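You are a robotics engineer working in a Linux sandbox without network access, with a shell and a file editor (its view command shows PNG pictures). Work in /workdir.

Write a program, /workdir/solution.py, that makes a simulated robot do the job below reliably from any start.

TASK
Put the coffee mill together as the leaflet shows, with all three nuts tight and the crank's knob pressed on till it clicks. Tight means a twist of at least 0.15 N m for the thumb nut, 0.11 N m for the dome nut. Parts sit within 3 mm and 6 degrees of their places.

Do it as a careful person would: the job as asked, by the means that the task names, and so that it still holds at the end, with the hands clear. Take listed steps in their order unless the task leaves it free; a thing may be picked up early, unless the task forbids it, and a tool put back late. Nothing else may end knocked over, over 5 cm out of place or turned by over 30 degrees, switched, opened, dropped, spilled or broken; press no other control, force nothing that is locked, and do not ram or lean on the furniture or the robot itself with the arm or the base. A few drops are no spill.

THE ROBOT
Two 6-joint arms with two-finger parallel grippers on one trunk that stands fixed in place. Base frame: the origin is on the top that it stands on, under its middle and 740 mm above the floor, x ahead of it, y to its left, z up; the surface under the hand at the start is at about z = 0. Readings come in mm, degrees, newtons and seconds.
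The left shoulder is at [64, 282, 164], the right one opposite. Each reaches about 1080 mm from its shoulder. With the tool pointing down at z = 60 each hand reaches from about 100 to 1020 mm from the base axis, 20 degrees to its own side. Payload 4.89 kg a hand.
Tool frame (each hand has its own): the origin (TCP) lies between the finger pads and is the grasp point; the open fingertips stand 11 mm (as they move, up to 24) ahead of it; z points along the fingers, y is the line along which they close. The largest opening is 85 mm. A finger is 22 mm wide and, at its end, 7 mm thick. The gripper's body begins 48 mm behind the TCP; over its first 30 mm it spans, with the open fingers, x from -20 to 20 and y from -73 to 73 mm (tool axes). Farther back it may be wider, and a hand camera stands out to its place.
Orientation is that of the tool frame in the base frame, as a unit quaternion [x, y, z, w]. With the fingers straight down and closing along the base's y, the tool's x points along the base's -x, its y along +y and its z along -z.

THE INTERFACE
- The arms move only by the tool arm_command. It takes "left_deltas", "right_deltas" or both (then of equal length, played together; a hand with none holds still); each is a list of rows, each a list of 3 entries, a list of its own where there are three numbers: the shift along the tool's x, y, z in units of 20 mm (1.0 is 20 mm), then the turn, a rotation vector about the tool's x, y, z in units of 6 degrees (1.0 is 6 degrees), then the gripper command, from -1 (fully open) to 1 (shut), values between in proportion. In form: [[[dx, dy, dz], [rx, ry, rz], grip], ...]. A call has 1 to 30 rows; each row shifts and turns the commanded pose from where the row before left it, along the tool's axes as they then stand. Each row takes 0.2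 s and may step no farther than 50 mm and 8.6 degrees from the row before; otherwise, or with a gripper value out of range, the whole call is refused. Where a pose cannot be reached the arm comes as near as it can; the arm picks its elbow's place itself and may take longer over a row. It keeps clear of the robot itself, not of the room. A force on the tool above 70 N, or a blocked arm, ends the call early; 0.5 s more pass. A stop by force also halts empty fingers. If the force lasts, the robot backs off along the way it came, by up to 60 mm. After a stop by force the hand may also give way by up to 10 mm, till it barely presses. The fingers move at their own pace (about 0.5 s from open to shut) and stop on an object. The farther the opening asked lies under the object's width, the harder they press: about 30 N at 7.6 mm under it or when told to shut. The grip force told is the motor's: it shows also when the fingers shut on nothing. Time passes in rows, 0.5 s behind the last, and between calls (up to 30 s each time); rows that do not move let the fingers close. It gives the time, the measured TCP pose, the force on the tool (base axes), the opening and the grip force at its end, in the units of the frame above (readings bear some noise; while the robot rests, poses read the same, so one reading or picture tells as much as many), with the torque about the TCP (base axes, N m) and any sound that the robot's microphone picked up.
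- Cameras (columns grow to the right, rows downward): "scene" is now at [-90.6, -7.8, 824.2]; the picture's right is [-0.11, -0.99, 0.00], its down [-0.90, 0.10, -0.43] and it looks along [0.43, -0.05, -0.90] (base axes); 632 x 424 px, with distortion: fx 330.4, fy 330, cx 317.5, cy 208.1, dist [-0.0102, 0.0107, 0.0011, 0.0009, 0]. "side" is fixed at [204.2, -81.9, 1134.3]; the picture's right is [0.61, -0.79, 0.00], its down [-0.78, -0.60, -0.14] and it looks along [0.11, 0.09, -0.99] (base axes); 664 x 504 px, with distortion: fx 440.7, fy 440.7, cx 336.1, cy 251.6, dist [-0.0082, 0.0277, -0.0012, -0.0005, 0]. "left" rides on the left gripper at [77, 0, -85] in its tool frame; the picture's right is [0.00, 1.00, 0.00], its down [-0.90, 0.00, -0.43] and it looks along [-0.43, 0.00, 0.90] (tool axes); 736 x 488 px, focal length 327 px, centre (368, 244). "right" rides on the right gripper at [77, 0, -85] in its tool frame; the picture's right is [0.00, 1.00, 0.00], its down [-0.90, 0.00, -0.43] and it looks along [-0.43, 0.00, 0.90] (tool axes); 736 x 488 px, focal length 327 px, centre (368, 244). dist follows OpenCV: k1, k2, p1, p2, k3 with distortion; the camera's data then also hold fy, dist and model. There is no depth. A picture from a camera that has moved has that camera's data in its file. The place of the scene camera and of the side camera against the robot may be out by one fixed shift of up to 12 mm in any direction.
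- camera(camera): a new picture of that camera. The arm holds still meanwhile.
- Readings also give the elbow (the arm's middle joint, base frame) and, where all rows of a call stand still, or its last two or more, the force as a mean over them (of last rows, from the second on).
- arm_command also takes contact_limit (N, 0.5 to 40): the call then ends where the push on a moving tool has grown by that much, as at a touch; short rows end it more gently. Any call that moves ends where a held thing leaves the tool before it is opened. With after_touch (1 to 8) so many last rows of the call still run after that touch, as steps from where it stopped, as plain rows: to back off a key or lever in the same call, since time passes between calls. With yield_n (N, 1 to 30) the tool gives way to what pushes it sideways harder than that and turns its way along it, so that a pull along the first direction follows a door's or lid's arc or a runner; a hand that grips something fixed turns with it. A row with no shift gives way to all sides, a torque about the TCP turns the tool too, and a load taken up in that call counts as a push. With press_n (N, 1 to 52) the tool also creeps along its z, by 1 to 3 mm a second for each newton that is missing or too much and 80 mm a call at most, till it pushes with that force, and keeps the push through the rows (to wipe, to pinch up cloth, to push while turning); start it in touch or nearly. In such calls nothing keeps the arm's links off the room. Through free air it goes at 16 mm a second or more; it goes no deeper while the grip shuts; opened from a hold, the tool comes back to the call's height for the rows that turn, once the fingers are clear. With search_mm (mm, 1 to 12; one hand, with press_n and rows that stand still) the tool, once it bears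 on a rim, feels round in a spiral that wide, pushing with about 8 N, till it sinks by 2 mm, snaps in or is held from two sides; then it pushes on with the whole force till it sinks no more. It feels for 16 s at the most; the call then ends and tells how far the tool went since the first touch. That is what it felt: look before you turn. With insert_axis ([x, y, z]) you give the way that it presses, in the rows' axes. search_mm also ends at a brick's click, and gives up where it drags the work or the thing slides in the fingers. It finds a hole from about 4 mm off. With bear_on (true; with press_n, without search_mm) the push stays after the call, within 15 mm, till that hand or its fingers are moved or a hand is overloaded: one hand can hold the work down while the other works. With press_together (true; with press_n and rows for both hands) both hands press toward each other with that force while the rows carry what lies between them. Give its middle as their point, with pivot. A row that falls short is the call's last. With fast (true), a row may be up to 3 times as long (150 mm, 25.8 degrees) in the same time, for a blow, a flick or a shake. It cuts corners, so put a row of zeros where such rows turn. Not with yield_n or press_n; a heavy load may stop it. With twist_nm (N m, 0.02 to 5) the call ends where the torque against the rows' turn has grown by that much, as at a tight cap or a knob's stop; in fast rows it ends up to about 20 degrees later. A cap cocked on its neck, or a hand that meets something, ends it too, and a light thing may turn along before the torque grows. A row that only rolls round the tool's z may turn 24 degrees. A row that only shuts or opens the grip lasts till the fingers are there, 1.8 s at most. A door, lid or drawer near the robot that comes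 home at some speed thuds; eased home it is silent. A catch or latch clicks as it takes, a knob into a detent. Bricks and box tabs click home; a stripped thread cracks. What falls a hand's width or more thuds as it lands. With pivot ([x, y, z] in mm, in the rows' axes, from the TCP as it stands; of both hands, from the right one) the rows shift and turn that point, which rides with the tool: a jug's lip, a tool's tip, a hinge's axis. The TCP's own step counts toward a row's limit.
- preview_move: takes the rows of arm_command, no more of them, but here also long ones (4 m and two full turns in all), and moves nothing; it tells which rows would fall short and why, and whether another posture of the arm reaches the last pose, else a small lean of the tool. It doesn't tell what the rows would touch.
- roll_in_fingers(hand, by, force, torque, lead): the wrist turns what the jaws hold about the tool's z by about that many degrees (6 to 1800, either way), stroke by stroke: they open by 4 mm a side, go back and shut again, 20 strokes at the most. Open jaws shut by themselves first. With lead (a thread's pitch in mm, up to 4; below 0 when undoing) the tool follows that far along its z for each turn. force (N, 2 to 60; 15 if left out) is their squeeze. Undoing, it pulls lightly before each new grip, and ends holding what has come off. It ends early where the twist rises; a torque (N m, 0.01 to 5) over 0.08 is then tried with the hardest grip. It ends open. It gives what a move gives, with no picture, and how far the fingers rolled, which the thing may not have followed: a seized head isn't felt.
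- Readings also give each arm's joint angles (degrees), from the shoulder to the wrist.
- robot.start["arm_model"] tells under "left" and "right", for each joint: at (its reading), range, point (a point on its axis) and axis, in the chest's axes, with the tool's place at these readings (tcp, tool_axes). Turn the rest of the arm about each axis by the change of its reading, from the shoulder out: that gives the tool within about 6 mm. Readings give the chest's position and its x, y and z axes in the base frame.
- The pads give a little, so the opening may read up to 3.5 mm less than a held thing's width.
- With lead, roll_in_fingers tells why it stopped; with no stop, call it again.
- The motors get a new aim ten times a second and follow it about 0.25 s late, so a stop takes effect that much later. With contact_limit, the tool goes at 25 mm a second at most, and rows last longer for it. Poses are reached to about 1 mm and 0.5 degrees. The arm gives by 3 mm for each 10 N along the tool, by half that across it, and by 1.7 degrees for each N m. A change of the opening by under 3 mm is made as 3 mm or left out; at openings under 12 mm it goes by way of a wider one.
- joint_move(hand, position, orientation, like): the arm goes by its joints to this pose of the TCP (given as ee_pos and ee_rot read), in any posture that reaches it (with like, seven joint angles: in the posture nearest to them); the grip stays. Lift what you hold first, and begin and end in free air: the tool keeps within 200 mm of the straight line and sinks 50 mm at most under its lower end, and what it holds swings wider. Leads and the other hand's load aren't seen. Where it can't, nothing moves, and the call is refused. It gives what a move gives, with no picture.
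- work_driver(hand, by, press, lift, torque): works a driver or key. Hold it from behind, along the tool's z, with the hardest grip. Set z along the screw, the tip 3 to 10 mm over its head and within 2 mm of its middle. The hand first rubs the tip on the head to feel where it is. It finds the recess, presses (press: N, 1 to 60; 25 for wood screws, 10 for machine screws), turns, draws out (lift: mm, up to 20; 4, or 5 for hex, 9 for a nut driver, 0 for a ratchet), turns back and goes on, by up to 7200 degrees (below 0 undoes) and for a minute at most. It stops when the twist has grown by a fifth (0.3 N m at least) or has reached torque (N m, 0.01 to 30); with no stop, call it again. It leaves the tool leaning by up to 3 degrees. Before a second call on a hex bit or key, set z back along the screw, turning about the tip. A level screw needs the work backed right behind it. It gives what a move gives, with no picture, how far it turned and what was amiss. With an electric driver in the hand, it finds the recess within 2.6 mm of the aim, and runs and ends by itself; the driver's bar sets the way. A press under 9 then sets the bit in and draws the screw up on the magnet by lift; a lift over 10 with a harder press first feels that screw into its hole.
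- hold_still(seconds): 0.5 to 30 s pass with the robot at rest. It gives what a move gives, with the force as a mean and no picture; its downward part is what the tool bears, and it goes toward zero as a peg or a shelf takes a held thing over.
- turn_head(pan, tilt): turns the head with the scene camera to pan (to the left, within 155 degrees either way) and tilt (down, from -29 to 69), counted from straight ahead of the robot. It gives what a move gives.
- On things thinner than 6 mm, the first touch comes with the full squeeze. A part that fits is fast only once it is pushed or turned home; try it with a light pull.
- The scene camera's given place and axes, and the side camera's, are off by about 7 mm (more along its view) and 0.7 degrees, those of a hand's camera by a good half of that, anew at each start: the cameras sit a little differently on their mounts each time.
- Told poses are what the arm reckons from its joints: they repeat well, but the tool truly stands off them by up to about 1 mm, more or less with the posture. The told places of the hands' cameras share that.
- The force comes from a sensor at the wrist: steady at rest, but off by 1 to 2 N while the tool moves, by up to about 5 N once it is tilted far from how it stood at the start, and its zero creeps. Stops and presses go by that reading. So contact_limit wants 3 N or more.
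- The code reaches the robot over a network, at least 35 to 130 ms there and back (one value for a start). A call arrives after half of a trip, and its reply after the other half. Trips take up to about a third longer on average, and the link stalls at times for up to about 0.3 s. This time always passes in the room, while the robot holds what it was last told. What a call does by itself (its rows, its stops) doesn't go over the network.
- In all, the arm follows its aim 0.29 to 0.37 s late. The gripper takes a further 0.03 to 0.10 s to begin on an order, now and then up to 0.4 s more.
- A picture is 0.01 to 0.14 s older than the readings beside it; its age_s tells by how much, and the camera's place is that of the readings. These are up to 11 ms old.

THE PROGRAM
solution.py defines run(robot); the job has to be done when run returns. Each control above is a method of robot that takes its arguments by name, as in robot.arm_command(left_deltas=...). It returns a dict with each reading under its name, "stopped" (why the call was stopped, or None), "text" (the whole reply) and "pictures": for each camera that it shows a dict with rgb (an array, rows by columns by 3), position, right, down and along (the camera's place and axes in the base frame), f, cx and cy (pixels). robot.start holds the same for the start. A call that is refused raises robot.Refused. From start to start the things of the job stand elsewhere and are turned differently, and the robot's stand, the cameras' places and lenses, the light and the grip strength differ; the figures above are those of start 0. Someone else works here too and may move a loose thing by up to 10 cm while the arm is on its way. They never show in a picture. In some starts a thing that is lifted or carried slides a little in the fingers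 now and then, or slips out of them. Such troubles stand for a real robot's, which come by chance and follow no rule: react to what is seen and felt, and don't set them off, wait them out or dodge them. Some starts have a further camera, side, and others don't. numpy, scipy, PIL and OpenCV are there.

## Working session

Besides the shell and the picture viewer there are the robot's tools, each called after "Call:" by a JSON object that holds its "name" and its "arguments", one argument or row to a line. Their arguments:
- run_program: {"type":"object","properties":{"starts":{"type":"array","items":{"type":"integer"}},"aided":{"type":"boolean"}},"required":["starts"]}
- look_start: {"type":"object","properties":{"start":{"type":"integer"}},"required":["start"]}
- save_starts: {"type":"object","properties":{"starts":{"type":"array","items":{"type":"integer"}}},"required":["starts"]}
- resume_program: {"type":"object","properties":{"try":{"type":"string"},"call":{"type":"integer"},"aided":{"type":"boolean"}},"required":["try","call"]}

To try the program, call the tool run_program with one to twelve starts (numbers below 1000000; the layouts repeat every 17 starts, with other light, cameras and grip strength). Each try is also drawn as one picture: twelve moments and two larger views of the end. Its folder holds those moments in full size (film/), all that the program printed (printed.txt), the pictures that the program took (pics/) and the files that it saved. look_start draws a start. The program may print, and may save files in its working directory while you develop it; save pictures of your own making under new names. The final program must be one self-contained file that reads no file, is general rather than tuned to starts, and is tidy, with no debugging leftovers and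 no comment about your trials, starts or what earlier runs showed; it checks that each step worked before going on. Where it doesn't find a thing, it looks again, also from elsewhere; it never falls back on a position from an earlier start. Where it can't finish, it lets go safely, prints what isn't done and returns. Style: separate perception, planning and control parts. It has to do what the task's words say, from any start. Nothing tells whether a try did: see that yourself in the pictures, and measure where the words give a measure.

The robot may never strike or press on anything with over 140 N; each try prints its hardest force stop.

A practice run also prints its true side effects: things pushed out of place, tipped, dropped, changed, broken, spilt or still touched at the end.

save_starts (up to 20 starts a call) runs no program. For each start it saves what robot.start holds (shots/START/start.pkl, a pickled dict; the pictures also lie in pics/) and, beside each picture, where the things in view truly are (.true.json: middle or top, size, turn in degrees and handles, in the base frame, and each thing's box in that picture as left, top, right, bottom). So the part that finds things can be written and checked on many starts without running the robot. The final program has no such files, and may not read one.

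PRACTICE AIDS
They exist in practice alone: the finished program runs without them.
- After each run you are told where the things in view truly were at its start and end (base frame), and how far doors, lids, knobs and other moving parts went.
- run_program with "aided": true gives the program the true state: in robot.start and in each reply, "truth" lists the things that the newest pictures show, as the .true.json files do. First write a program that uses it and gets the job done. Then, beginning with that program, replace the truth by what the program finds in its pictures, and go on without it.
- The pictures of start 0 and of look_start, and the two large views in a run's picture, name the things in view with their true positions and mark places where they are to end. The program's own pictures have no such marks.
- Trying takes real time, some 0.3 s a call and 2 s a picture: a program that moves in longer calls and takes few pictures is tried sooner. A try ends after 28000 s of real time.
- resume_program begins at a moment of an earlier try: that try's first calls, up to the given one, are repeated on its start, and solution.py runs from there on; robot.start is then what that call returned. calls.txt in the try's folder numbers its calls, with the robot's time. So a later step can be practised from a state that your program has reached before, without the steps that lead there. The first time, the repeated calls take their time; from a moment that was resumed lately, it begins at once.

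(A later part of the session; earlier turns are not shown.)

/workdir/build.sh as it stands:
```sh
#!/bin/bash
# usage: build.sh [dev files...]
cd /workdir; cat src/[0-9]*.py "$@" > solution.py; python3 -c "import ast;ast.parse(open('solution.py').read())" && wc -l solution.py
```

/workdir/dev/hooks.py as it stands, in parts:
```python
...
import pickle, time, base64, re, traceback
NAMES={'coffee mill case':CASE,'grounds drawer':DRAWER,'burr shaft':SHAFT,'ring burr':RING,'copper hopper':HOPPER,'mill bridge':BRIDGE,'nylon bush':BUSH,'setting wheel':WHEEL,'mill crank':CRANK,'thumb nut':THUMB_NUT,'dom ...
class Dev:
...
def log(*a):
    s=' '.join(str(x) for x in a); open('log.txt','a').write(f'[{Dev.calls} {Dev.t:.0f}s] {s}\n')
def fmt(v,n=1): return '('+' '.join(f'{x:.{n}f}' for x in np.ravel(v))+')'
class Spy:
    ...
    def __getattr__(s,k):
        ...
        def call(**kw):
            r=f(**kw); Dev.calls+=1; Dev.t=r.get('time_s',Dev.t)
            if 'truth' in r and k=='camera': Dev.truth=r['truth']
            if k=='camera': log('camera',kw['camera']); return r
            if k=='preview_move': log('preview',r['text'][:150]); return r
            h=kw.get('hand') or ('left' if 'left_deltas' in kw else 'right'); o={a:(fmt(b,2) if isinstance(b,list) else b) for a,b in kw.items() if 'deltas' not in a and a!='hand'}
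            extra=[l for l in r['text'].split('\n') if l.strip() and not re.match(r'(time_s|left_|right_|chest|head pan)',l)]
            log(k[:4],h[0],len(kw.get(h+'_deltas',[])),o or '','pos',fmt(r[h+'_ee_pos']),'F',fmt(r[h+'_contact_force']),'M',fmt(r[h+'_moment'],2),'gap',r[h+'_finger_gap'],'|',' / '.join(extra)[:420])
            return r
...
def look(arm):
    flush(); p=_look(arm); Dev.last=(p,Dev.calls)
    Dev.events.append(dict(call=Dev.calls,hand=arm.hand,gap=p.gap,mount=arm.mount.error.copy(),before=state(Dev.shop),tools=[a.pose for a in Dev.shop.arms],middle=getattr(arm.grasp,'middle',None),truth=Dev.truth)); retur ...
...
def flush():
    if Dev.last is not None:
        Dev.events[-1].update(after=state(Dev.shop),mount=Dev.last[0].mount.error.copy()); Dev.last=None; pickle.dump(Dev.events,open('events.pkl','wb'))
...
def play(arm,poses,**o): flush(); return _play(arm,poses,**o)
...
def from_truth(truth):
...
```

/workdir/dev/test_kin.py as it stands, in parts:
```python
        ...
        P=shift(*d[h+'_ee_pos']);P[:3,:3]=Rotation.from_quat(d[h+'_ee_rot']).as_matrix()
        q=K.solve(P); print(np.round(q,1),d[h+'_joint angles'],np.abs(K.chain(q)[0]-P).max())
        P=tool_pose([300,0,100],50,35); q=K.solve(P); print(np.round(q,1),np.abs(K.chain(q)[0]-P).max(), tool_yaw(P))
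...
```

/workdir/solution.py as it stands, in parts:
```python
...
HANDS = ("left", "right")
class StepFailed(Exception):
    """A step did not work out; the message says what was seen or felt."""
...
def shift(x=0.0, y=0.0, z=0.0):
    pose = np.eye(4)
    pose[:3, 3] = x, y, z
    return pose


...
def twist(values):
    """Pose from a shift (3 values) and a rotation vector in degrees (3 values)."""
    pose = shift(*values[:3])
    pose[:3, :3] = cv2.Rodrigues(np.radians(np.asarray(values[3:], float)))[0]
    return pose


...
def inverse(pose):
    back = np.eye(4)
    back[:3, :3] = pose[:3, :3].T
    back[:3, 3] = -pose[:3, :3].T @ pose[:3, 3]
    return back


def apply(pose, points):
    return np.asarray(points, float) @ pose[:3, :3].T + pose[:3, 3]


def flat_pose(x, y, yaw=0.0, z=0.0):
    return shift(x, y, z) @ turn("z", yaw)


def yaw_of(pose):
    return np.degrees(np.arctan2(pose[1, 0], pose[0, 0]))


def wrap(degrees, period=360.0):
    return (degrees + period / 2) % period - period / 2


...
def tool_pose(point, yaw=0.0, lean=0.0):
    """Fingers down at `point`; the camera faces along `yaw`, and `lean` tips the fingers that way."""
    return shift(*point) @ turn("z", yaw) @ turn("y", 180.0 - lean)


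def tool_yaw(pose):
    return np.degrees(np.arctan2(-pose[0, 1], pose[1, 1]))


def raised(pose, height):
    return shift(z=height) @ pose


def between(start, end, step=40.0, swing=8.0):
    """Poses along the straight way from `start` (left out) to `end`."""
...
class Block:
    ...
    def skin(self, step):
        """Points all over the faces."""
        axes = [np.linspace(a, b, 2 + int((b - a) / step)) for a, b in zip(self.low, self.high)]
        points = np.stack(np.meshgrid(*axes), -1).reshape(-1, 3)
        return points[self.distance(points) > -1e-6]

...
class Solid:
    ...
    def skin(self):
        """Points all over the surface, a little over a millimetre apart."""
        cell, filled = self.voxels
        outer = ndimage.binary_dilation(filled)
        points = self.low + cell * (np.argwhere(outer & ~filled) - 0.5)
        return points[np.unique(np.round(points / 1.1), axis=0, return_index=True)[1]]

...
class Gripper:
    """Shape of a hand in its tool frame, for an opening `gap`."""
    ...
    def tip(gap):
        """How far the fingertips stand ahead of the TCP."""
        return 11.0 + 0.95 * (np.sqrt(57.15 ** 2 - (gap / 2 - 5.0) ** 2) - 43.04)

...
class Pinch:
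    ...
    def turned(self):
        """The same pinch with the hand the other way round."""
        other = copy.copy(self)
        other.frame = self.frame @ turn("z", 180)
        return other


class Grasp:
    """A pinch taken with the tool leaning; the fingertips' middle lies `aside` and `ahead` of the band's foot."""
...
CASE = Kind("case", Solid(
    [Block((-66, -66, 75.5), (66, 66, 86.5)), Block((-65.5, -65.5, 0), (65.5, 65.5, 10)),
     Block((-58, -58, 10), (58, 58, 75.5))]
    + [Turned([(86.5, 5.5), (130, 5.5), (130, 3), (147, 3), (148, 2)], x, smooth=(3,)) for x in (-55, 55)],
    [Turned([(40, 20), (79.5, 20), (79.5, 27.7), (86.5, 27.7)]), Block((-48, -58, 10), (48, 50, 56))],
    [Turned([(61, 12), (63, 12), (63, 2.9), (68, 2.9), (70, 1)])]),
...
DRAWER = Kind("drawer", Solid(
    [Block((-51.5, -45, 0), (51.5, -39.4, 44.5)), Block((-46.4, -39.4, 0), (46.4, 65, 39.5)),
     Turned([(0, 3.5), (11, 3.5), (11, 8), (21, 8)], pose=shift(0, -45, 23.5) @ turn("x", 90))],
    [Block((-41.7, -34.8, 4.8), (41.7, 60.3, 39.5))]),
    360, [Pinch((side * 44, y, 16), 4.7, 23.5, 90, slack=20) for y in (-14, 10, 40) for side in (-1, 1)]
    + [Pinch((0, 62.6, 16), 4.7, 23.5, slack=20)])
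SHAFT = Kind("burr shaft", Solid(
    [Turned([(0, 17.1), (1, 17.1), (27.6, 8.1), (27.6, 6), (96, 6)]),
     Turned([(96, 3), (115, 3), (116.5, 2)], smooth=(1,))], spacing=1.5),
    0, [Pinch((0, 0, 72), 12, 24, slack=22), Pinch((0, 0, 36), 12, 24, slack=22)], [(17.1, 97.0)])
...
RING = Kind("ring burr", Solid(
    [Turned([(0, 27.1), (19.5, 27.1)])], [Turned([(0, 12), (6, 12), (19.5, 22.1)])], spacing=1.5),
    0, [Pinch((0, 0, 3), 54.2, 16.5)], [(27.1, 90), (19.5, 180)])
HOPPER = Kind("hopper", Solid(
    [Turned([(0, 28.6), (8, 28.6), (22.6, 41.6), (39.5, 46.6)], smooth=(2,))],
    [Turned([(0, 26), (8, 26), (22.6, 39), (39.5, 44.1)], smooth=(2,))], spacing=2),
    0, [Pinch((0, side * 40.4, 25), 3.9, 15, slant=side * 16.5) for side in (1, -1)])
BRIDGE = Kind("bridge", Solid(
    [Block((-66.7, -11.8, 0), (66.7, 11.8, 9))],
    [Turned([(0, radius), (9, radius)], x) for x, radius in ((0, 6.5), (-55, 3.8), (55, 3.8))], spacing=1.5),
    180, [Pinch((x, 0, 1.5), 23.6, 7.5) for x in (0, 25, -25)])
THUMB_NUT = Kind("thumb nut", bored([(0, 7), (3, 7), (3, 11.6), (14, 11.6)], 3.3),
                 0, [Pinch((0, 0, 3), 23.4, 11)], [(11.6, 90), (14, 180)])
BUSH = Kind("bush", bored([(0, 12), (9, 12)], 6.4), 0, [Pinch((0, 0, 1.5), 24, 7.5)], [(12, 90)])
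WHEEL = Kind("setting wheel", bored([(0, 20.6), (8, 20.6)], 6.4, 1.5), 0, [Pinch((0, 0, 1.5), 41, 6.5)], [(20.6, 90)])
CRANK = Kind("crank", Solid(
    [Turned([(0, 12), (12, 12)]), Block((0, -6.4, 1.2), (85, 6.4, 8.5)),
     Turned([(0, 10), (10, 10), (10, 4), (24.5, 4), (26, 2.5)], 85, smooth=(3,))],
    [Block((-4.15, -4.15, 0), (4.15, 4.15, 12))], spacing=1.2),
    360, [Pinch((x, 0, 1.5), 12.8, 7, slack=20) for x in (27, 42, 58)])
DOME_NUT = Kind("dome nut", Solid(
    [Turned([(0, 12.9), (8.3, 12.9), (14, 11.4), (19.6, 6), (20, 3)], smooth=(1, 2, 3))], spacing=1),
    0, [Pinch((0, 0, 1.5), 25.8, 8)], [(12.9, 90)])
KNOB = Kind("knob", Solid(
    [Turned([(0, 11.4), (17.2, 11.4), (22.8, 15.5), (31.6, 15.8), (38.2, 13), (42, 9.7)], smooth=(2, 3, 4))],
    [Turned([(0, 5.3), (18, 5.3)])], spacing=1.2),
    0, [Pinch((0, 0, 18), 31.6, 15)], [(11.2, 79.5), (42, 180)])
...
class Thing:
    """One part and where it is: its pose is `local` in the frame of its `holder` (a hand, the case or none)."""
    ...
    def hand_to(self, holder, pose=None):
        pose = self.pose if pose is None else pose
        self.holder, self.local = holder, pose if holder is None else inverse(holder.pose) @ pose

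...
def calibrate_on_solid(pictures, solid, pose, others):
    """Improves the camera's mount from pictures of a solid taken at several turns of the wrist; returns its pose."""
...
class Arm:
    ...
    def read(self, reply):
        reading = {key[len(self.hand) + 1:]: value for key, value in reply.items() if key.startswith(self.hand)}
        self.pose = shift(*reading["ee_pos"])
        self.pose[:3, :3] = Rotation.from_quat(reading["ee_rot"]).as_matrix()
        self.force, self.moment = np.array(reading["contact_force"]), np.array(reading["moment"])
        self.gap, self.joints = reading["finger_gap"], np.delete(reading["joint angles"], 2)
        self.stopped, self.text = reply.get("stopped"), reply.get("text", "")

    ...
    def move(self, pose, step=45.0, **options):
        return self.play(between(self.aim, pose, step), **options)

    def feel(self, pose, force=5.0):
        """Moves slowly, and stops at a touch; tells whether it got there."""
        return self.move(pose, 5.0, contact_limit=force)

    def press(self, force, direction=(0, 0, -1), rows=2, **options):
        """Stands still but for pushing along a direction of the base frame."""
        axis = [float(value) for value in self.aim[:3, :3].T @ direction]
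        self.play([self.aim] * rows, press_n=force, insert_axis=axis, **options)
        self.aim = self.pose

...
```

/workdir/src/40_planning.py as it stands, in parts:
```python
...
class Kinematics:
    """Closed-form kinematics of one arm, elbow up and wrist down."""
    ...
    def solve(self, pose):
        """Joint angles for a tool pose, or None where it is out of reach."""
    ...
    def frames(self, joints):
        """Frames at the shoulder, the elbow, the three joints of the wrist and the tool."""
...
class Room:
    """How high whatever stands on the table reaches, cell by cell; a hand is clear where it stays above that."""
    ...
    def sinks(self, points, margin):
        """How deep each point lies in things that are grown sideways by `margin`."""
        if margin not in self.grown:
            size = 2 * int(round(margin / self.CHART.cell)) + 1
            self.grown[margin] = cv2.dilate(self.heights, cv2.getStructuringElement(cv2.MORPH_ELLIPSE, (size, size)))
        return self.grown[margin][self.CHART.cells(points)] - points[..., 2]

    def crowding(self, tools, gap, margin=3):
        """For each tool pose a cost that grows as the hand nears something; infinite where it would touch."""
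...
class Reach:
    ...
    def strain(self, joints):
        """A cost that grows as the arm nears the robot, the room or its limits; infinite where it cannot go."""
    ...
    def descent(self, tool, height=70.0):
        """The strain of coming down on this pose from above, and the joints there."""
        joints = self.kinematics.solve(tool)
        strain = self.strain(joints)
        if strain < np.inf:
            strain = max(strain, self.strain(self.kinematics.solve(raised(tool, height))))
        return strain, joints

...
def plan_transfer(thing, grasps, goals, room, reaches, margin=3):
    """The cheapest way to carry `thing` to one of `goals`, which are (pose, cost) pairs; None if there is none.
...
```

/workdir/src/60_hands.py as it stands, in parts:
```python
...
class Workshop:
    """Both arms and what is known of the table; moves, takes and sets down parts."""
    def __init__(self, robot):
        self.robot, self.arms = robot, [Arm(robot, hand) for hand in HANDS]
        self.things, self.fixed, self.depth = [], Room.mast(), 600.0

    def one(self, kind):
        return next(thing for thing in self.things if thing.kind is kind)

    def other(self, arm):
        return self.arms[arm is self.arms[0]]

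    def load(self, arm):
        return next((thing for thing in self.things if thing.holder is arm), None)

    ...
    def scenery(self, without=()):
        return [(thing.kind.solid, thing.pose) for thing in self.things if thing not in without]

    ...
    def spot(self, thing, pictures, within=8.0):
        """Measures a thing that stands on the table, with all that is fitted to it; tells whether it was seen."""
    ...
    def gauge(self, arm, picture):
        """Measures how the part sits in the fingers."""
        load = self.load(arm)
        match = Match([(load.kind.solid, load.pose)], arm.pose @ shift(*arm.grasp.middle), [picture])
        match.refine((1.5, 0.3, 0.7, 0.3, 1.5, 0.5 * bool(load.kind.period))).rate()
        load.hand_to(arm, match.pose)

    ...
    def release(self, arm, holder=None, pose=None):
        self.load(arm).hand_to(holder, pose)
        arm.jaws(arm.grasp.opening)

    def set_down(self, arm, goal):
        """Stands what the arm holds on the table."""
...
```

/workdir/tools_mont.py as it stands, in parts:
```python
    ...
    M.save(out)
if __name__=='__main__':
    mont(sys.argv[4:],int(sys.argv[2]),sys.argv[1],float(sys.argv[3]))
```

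```bash
cd /workdir; cat >> src/40_planning.py <<'EOF'


def footprint(low, high, step=10.0):
    """Points all over a rectangle on the table."""
    axes = [np.linspace(a, b, 2 + int((b - a) / step)) for a, b in zip(low[:2], high[:2])]
    return np.stack(np.meshgrid(*axes, [0.0]), -1).reshape(-1, 3)


def free_spots(thing, room, near, rest, count=8):
    """Goals, as (pose, cost), where the thing can lie in pose `rest` with room all round and in easy reach."""
    solid, goals = thing.kind.solid, []
    outline = apply(rest, solid.skin[::len(solid.skin) // 150]) * [1, 1, 0]
    yaws = np.arange(0, 360, 30) if thing.kind.period or abs(rest[2, 2]) < 0.95 else [0]
    for x, y, yaw in itertools.product(np.arange(230, room.depth - 110, 20), np.arange(-440, 441, 20), yaws):
        pose = flat_pose(x, y, yaw) @ shift(*-outline.mean(axis=0))
        points = apply(pose, outline)
        if np.hypot(x - 60, abs(y) - 420) > 285 and room.sinks(points, 20).max() <= 0:
            crowded = sum((room.sinks(points, margin) > 0).mean() ** 0.3 for margin in (32, 45))
            travel = np.linalg.norm(pose[:2, 3] - thing.pose[:2, 3]) + np.linalg.norm(pose[:2, 3] - near)
            goals.append((pose @ rest, crowded + travel / 500 + abs(x - 340) / 300))
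    goals.sort(key=lambda goal: goal[1])
    chosen = []
    for pose, cost in goals:
        if all(np.linalg.norm(pose[:2, 3] - other[:2, 3]) > 50 for other in chosen) and len(chosen) < count:
            chosen.append(pose)
    if len(yaws) > 1:
        return [goal for goal in goals if any(np.linalg.norm(goal[0][:2, 3] - p[:2, 3]) < 50 for p in chosen)][:150]
    return [(pose @ spin, cost) for pose, cost in goals if any(pose is other for other in chosen)
            for spin in thing.kind.spins]


def stands(case, loose, room):
    """Poses for the case with a lane for the drawer before it, best first, each with the parts that are in the way."""
    under = footprint((-66, -66), (66, 66))
    lane = footprint((-56, -205), (56, -66))
    rooms = [Room(np.zeros_like(room.heights), [thing], room.depth) for thing in loose]
    grid = itertools.product(np.arange(260, room.depth - 200, 20), np.arange(-100, 101, 20), np.arange(0, 360, 15))
    poses = np.array([case.footing] + [flat_pose(*place) for place in grid])
    under, lane = (points @ poses[:, :3, :3].transpose(0, 2, 1) + poses[:, None, :3, 3] for points in (under, lane))
    costs = np.hypot(poses[:, 0, 3] - 330, poses[:, 1, 3]) / 200
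    costs[1:] += 1.2 + np.abs([wrap(yaw_of(pose) - yaw_of(poses[0])) for pose in poses[1:]]) / 500
    costs[(room.sinks(under, 20).max(axis=1) > 0) | (room.sinks(lane, 20).max(axis=1) > 0)] = np.inf
    blocked = []
    for thing, alone in zip(loose, rooms):
        covered = alone.sinks(under, 20).max(axis=1) > 0
        covered[0] = False
        in_lane = alone.sinks(lane, 45 if alone.heights.max() > 60 else 14).max(axis=1) > 0
        blocked.append(covered | (in_lane & (thing.kind is not DRAWER)))
    costs += np.sum(blocked, axis=0)
    for k in np.argsort(costs)[:np.isfinite(costs).sum()]:
        yield poses[k], [thing for thing, flags in zip(loose, blocked) if flags[k]]
EOF
cat >> src/60_hands.py <<'EOF'

    def plan(self, thing, grasps, goals, margin=3):
        room = self.room([thing])
        return plan_transfer(thing, grasps, goals, room, self.reaches(room), margin)

    def carry(self, thing, plan):
        self.take(thing, plan)
        self.set_down(plan.arm, plan.goal)

    def move_aside(self, thing):
        """Stands the thing upright on a free spot, or lays it on its side on the way there from upside down."""
        room = Room(self.fixed, [part for part in self.things if part is not thing] + self.reserved, self.depth)
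        rest = thing.kind.rests[1 if thing.pose[2, 2] < -0.7 else 0]
        plan = self.plan(thing, thing.kind.grasps, free_spots(thing, room, self.one(CASE).pose[:2, 3], rest))
        if plan is None:
            raise StepFailed(f"no hand can get at the {thing.kind.name}")
        self.carry(thing, plan)

    def fetch(self, thing, grasps, goals, margin=3):
        """Takes the thing so that it can be brought to one of the goals, by way of a better spot if need be."""
        for attempt in range(3):
            plan = self.plan(thing, grasps, goals, margin) if thing.upright else None
            if plan is not None and (plan.cost - plan.grasp.cost < 4.5 or attempt):
                self.take(thing, plan)
                return plan
            self.move_aside(thing)
        raise StepFailed(f"no hand can bring the {thing.kind.name} to its place")
EOF
sed -i 's/self.things, self.fixed, self.depth = \[\], Room.mast(), 600.0/self.things, self.reserved, self.fixed, self.depth = [], [], Room.mast(), 610.0/' src/60_hands.py
cat > src/70_job.py <<'EOF'


class Seat(typing.NamedTuple):
    """Where a part ends up in the case's frame, how it is held for that and from what heights it is checked."""
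    pose: np.ndarray
    grasps: list
    looks: tuple = ()


SEATS = {
    DRAWER: Seat(shift(0, -18.6, 10), [Grasp(pinch, 12) for pinch in (DRAWER.pinches[0], DRAWER.pinches[1])]),
    SHAFT: Seat(shift(z=62), [Grasp(SHAFT.pinches[0])], (36,)),
    RING: Seat(shift(z=79.5), [Grasp(RING.pinches[0], -28, 0, -9)], (120, 22)),
    HOPPER: Seat(shift(z=86.5), [Grasp(HOPPER.pinches[0])], (112, 30)),
    BRIDGE: Seat(shift(z=130), [Grasp(BRIDGE.pinches[0])], (65,)),
    THUMB_NUT: Seat(shift(55, 0, 139), [Grasp(THUMB_NUT.pinches[0])], (30,)),
    BUSH: Seat(shift(z=139), [Grasp(BUSH.pinches[0])], (62,)),
    WHEEL: Seat(shift(z=148), [Grasp(WHEEL.pinches[0])], (55,)),
    CRANK: Seat(flat_pose(0, 0, 90, 156), [Grasp(CRANK.pinches[0]), Grasp(CRANK.pinches[0].turned())], (42,)),
    DOME_NUT: Seat(shift(z=168), [Grasp(DOME_NUT.pinches[0])], (35,)),
    KNOB: Seat(shift(0, 85, 166), [Grasp(KNOB.pinches[0])], (42,)),
}


class Assembly(Workshop):
    """The leaflet's steps."""

    def calibrate(self):
        """Learns how each hand's camera sits, from the case seen at three turns of the wrist."""
        case = self.one(CASE)
        for arm in self.arms:
            middle = arm.kinematics.solve(tool_pose((*case.pose[:2, 3], 210)))
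            pictures = []
            for spin in (-70, 0, 70):
                self.travel(arm, arm.kinematics.frames(np.r_[middle[:5], spin])[5])
                pictures.append(arm.look())
            calibrate_on_fingers(pictures)
            self.spot(case, pictures)
            pose = calibrate_on_solid(pictures, CASE.solid, case.pose, self.scenery([case]))
            case.local = flat_pose(*pose[:2, 3], yaw_of(pose), pose[2, 3])

    def choose_stand(self):
        """A pose for the case at which the drawer can be put in, and the parts that are in the way there."""
        case, drawer = self.one(CASE), self.one(DRAWER)
        loose = [thing for thing in self.things if thing is not case]
        for pose, in_the_way in itertools.islice(stands(case, loose, self.room(self.things)), 200):
            room = self.room(in_the_way + [case, drawer])
            reaches = self.reaches(room).values()
            tops = [tool_pose(apply(pose, point), yaw) for point in ((55, 0, 165), (-55, 0, 165), (0, 85, 200))
                    for yaw in (0, 120, -120)]
            if max(reach.strain(reach.kinematics.solve(top)) for reach in reaches for top in tops) > 1.5:
                continue
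            for grasp in SEATS[DRAWER].grasps:
                tools = [pose @ shift(0, y, 13) @ grasp.tool for y in (-136, -100, -66)]
                if room.crowding(tools, grasp.opening).max() < 1 and any(
                        max(reach.descent(tool)[0] for tool in tools) < 1 for reach in reaches):
                    return pose, in_the_way
        raise StepFailed("there is no place for the case with room for the drawer before it")

    def place_case(self):
        """Step 1: the case, standing where both hands reach it and with a free lane before its opening."""
        case = self.one(CASE)
        pose, in_the_way = self.choose_stand()
        self.reserved = [Thing(CASE, pose), Thing(DRAWER, pose @ shift(y=-136))]
        for thing in in_the_way:
            self.move_aside(thing)
        if not np.allclose(pose, case.footing):
            plan = self.plan(case, CASE.grasps, [(pose, 0.0)], 3)
            if plan is None:
                raise StepFailed("no hand can move the case")
            self.carry(case, plan)

    def fit_drawer(self):
        """Step 2: the drawer is slid half way in by its side wall, then pushed home by its front."""
        case, drawer, seat = self.one(CASE), self.one(DRAWER), SEATS[DRAWER]
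        arm = self.fetch(drawer, seat.grasps, [(case.pose @ shift(0, -136, 13), 0.0)]).arm

        def at(y, z):
            return case.pose @ shift(0, y, z) @ inverse(drawer.local)

        self.travel(arm, at(-142, 16))
        picture = arm.look()
        self.gauge(arm, picture)
        self.spot(case, [picture])
        arm.play([at(-136, 13)] + between(at(-136, 13), at(-66, 13), 5.0), contact_limit=4.0)
        arm.feel(raised(arm.aim, -6), 3.0)
        self.release(arm)
        arm.move(raised(arm.aim, 50))
        pusher = [case.pose @ tool_pose((0, y, 33), 90, 20) @ shift(z=-Gripper.tip(40)) for y in (-132, -70)]
        self.travel(arm, pusher[0], 40)
        arm.feel(pusher[1], 6.0)
        drawer.hand_to(case, case.pose @ seat.pose)
        arm.move(case.pose @ shift(0, -45, 25) @ inverse(case.pose) @ arm.aim)
        self.spot(case, [arm.look()])
        self.reserved = []

    def offer(self, thing, seat):
        """Brings the part over its seat and lowers it till it meets something; returns the arm and the seat's pose."""
        case = self.one(CASE)
        plan = self.fetch(thing, seat.grasps, [(case.pose @ seat.pose @ spin, 0.0) for spin in thing.kind.spins], 2)
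        arm, place = plan.arm, inverse(case.pose) @ plan.goal

        def at(height):
            return raised(case.pose @ place, height) @ inverse(thing.local)

        self.travel(arm, at(seat.looks[0]))
        for upper, lower in zip(seat.looks, seat.looks[1:] + (-4,)):
            picture = arm.look()
            self.gauge(arm, picture)
            self.spot(case, [picture], 3)
            arm.play([at(upper)] + between(at(upper), at(lower), 5.0), contact_limit=5.0)
        return arm, place

    def standoff(self, thing, place):
        """How far the part is above its seat."""
        return (inverse(self.one(CASE).pose @ place) @ thing.pose)[2, 3]

    def fit(self, thing):
        case = self.one(CASE)
        arm, place = self.offer(thing, SEATS[thing.kind])
        if self.standoff(thing, place) > 1.5:
            arm.press(10, search_mm=3)
        arm.look()
        self.release(arm, case, case.pose @ place)
        arm.move(raised(arm.aim, 60))
        self.spot(case, [arm.look()], 3)
EOF
cat > dev/exp4.py <<'EOF'


def _wrap_plan():
    f=Workshop.plan
    def g(s,thing,grasps,goals,margin=3):
        t0=time.time(); p=f(s,thing,grasps,goals,margin)
        log('PLAN',thing.kind.name,len(grasps),len(goals),p and f'{p.arm.hand} cost {p.cost:.1f} lean {p.grasp.lean} touch {p.grasp.touch:.1f} yaw {tool_yaw(p.source@p.grasp.tool):.0f}>{tool_yaw(p.goal@p.grasp.tool):.0f} to {fmt(p.goal[:3,3],0)}',f'{time.time()-t0:.1f}s'); return p
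    Workshop.plan=g
    h=Assembly.standoff
    def k(s,t,p): r=h(s,t,p); log('    STANDOFF',t.kind.name,round(r,1)); return r
    Assembly.standoff=k
_wrap_plan()
def begin(shop):
    for arm in shop.arms: arm.move(tool_pose((450,-300*arm.kinematics.side,max(330,arm.pose[2,3]))))
def run(robot):
    shop=Dev.shop=Assembly(Spy(robot)); shop.things=from_truth(robot.start['truth'])
    try:
        begin(shop); shop.calibrate(); checkpoint(shop,'cal')
        shop.place_case(); checkpoint(shop,'case'); shop.fit_drawer(); checkpoint(shop,'drawer')
        for kind in (SHAFT,RING,HOPPER,BRIDGE):
            shop.fit(shop.one(kind)); checkpoint(shop,kind.name.split()[-1] if kind is not RING else 'ring')
        if FAKE:
            for k,t in enumerate([t for t in shop.things if t.kind is THUMB_NUT]):
                SEATS[THUMB_NUT]=SEATS[THUMB_NUT]._replace(pose=shift(55-110*k,0,139)); shop.fit(t)
            for kind in (BUSH,WHEEL,CRANK,DOME_NUT,KNOB): shop.fit(shop.one(kind))
        print('ok',Dev.t)
    except Exception as e: log(traceback.format_exc()); print(repr(e))
    flush()
FAKE=False
EOF
sed -i "s#r'(time_s|left_|right_|chest|head pan)'#r'(time_s|left_|right_|chest|head pan|(left|right) joints allow)'#" dev/hooks.py
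cat > dev/fake.py <<'EOF'
# kinematic stand-in for the robot: checks planning and control flow offline
import pickle,sys,time,os
exec(compile(open('/workdir/solution.py').read(),'solution.py','exec'))
import glob,json
def truth_of(st):
    T={}
    for f in glob.glob(f'/workdir/shots/{st%17}/pics/*.true.json'):
        for t in json.load(open(f))['things']: T[(t['name'],tuple(t['centre']))]=t
    T=list(T.values())
    if st==10: T.append(dict(name='setting wheel',centre=[270,-330,4],yaw=0,tilt=0))
    if st==7: [t for t in T if t['name']=='burr shaft'][0]['yaw']=2
    return T
class Fake:
    Refused=RuntimeError
    def __init__(s,st):
        s.start=pickle.load(open(f'/workdir/shots/{st}/start.pkl','rb')); s.start['truth']=truth_of(st); s.t=0; s.gap={h:85.2 for h in HANDS}; s.pose={}; s.kin={h:Kinematics(s.start,h) for h in HANDS}
        for h in HANDS: s.pose[h]=shift(*s.start[h+'_ee_pos']); s.pose[h][:3,:3]=Rotation.from_quat(s.start[h+'_ee_rot']).as_matrix()
    def reply(s,stopped=None):
        r=dict(time_s=s.t,stopped=stopped,text='')
        for h in HANDS:
            q=s.kin[h].solve(s.pose[h]); assert q is not None,('no ik',h,s.pose[h])
            r.update({h+'_ee_pos':s.pose[h][:3,3],h+'_ee_rot':Rotation.from_matrix(s.pose[h][:3,:3]).as_quat(),h+'_contact_force':[0,0,0],h+'_moment':[0,0,0],h+'_finger_gap':s.gap[h],h+'_joint angles':np.insert(q,2,0)})
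        return r
    def arm_command(s,**kw):
        for h in HANDS:
            rows=kw.get(h+'_deltas',[]); assert len(rows)<=30
            for d,r,g in rows:
                assert np.linalg.norm(d)*20<=50 and np.linalg.norm(r)*6<=(24 if abs(r[0])+abs(r[1])+np.linalg.norm(d)<1e-6 else 8.6) and -1<=g<=1,(d,r,g)
                s.pose[h]=s.pose[h]@twist(np.r_[np.array(d)*20,np.array(r)*6]); s.t+=0.2/(1+('left_deltas' in kw and 'right_deltas' in kw)); s.gap[h]=(1-g)*42.5
                assert s.kin[h].solve(s.pose[h]) is not None,('no ik on way',h,s.pose[h])
                if g==1: s.gap[h]=s.width
        s.t+=0.75; return s.reply()
    def camera(s,camera):
        C=s.pose[camera]@Gripper.CAMERA; s.t+=0.65
        return dict(pictures={camera:dict(rgb=np.zeros((488,736,3),np.uint8),f=327.2,cx=368,cy=244,position=C[:3,3],right=C[:3,0],down=C[:3,1],along=C[:3,2])})
def fake_run(st):
    r=Fake(st); Dev.calls=0; Dev.events=[]; open('log.txt','a').write(f'=========== {st}\n')
    def take(s,thing,plan): r.width=plan.grasp.width; return _take(s,thing,plan)
    Workshop.take=take; t0=time.time(); print(st,end=' '); run(r); print('   cpu',round(time.time()-t0))
_take=Workshop.take; FAKE=True
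Workshop.spot=lambda s,*a,**k:True; Workshop.gauge=lambda s,*a,**k:None
calibrate_on_fingers=lambda p:None; calibrate_on_solid=lambda p,s,pose,o:pose
checkpoint=lambda *a:None
if __name__=='__main__':
    os.makedirs('/tmp/fk',exist_ok=True); os.chdir('/tmp/fk'); open('log.txt','w')
    for st in (map(int,sys.argv[1:]) if sys.argv[1:] else range(17)): fake_run(st)
EOF
./build.sh dev/hooks.py dev/exp4.py; timeout 570 python3 dev/fake.py
```

```text
1429 solution.py
0 StepFailed('no hand can get at the crank')
   cpu 33
1 ok 358.7499999999932
   cpu 25
2 StepFailed('no hand can bring the ring burr to its place')
   cpu 12
3 StepFailed('no hand can bring the drawer to its place')
   cpu 22
4 ok 381.19999999999226
   cpu 61
5 ok 296.3999999999956
   cpu 16
6 StepFailed('no hand can get at the knob')
   cpu 25
7 AssertionError(('no ik on way', 'right', array([[-4.69846310e-01, -8.66025404e-01,  1.71010072e-01,
         2.30152093e+02],
       [-8.13797681e-01,  5.00000000e-01,  2.96198133e-01,
        -1.40980124e+02],
       [-3.42020143e-01, -1.43413818e-16, -9.39692621e-01,
         5.41440751e+01],
       [ 0.00000000e+00,  0.00000000e+00,  0.00000000e+00,
         1.00000000e+00]])))
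   cpu 4
8 ok 351.2499999999932
   cpu 32
9 StepFailed('no hand can bring the ring burr to its place')
   cpu 12
10 StepFailed('no hand can bring the ring burr to its place')
   cpu 16
11 StepFailed('no hand can bring the ring burr to its place')
   cpu 23
12 StepFailed('the left arm has no clear way to [475. -36.  54.]')
   cpu 12
13 StepFailed('no hand can bring the ring burr to its place')
   cpu 27
14 ok 338.34999999999377
   cpu 24
15 StopIteration()
   cpu 32
16 StepFailed('no hand can bring the drawer to its place')
   cpu 65
```

```bash
cd /workdir; ls; wc -l src/*.py dev/*.py; cat build.sh
```

```text
build.sh
dev
pics
runs
shots
solution.py
src
start0
tools_mont.py
v
   102 src/00_head.py
   160 src/10_solids.py
    49 src/15_gripper.py
   149 src/20_parts.py
   241 src/30_vision.py
   282 src/40_planning.py
    67 src/50_arm.py
   155 src/60_hands.py
   126 src/70_job.py
    12 dev/common.py
    51 dev/ctl0.py
    21 dev/exp1.py
    23 dev/exp2.py
    31 dev/exp3.py
    29 dev/exp4.py
    46 dev/fake.py
    31 dev/fit_caps.py
    13 dev/fit_caps2.py
    69 dev/hooks.py
    46 dev/kin0.py
    20 dev/layouts.py
    12 dev/m_case.py
    42 dev/m_f.py
    37 dev/m_parts.py
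     8 dev/m_rise.py
    28 dev/m_shaft.py
    91 dev/meas.py
    10 dev/test_kin.py
  1951 total
#!/bin/bash
# usage: build.sh [dev files...]
cd /workdir; cat src/[0-9]*.py "$@" > solution.py; python3 -c "import ast;ast.parse(open('solution.py').read())" && wc -l solution.py
```

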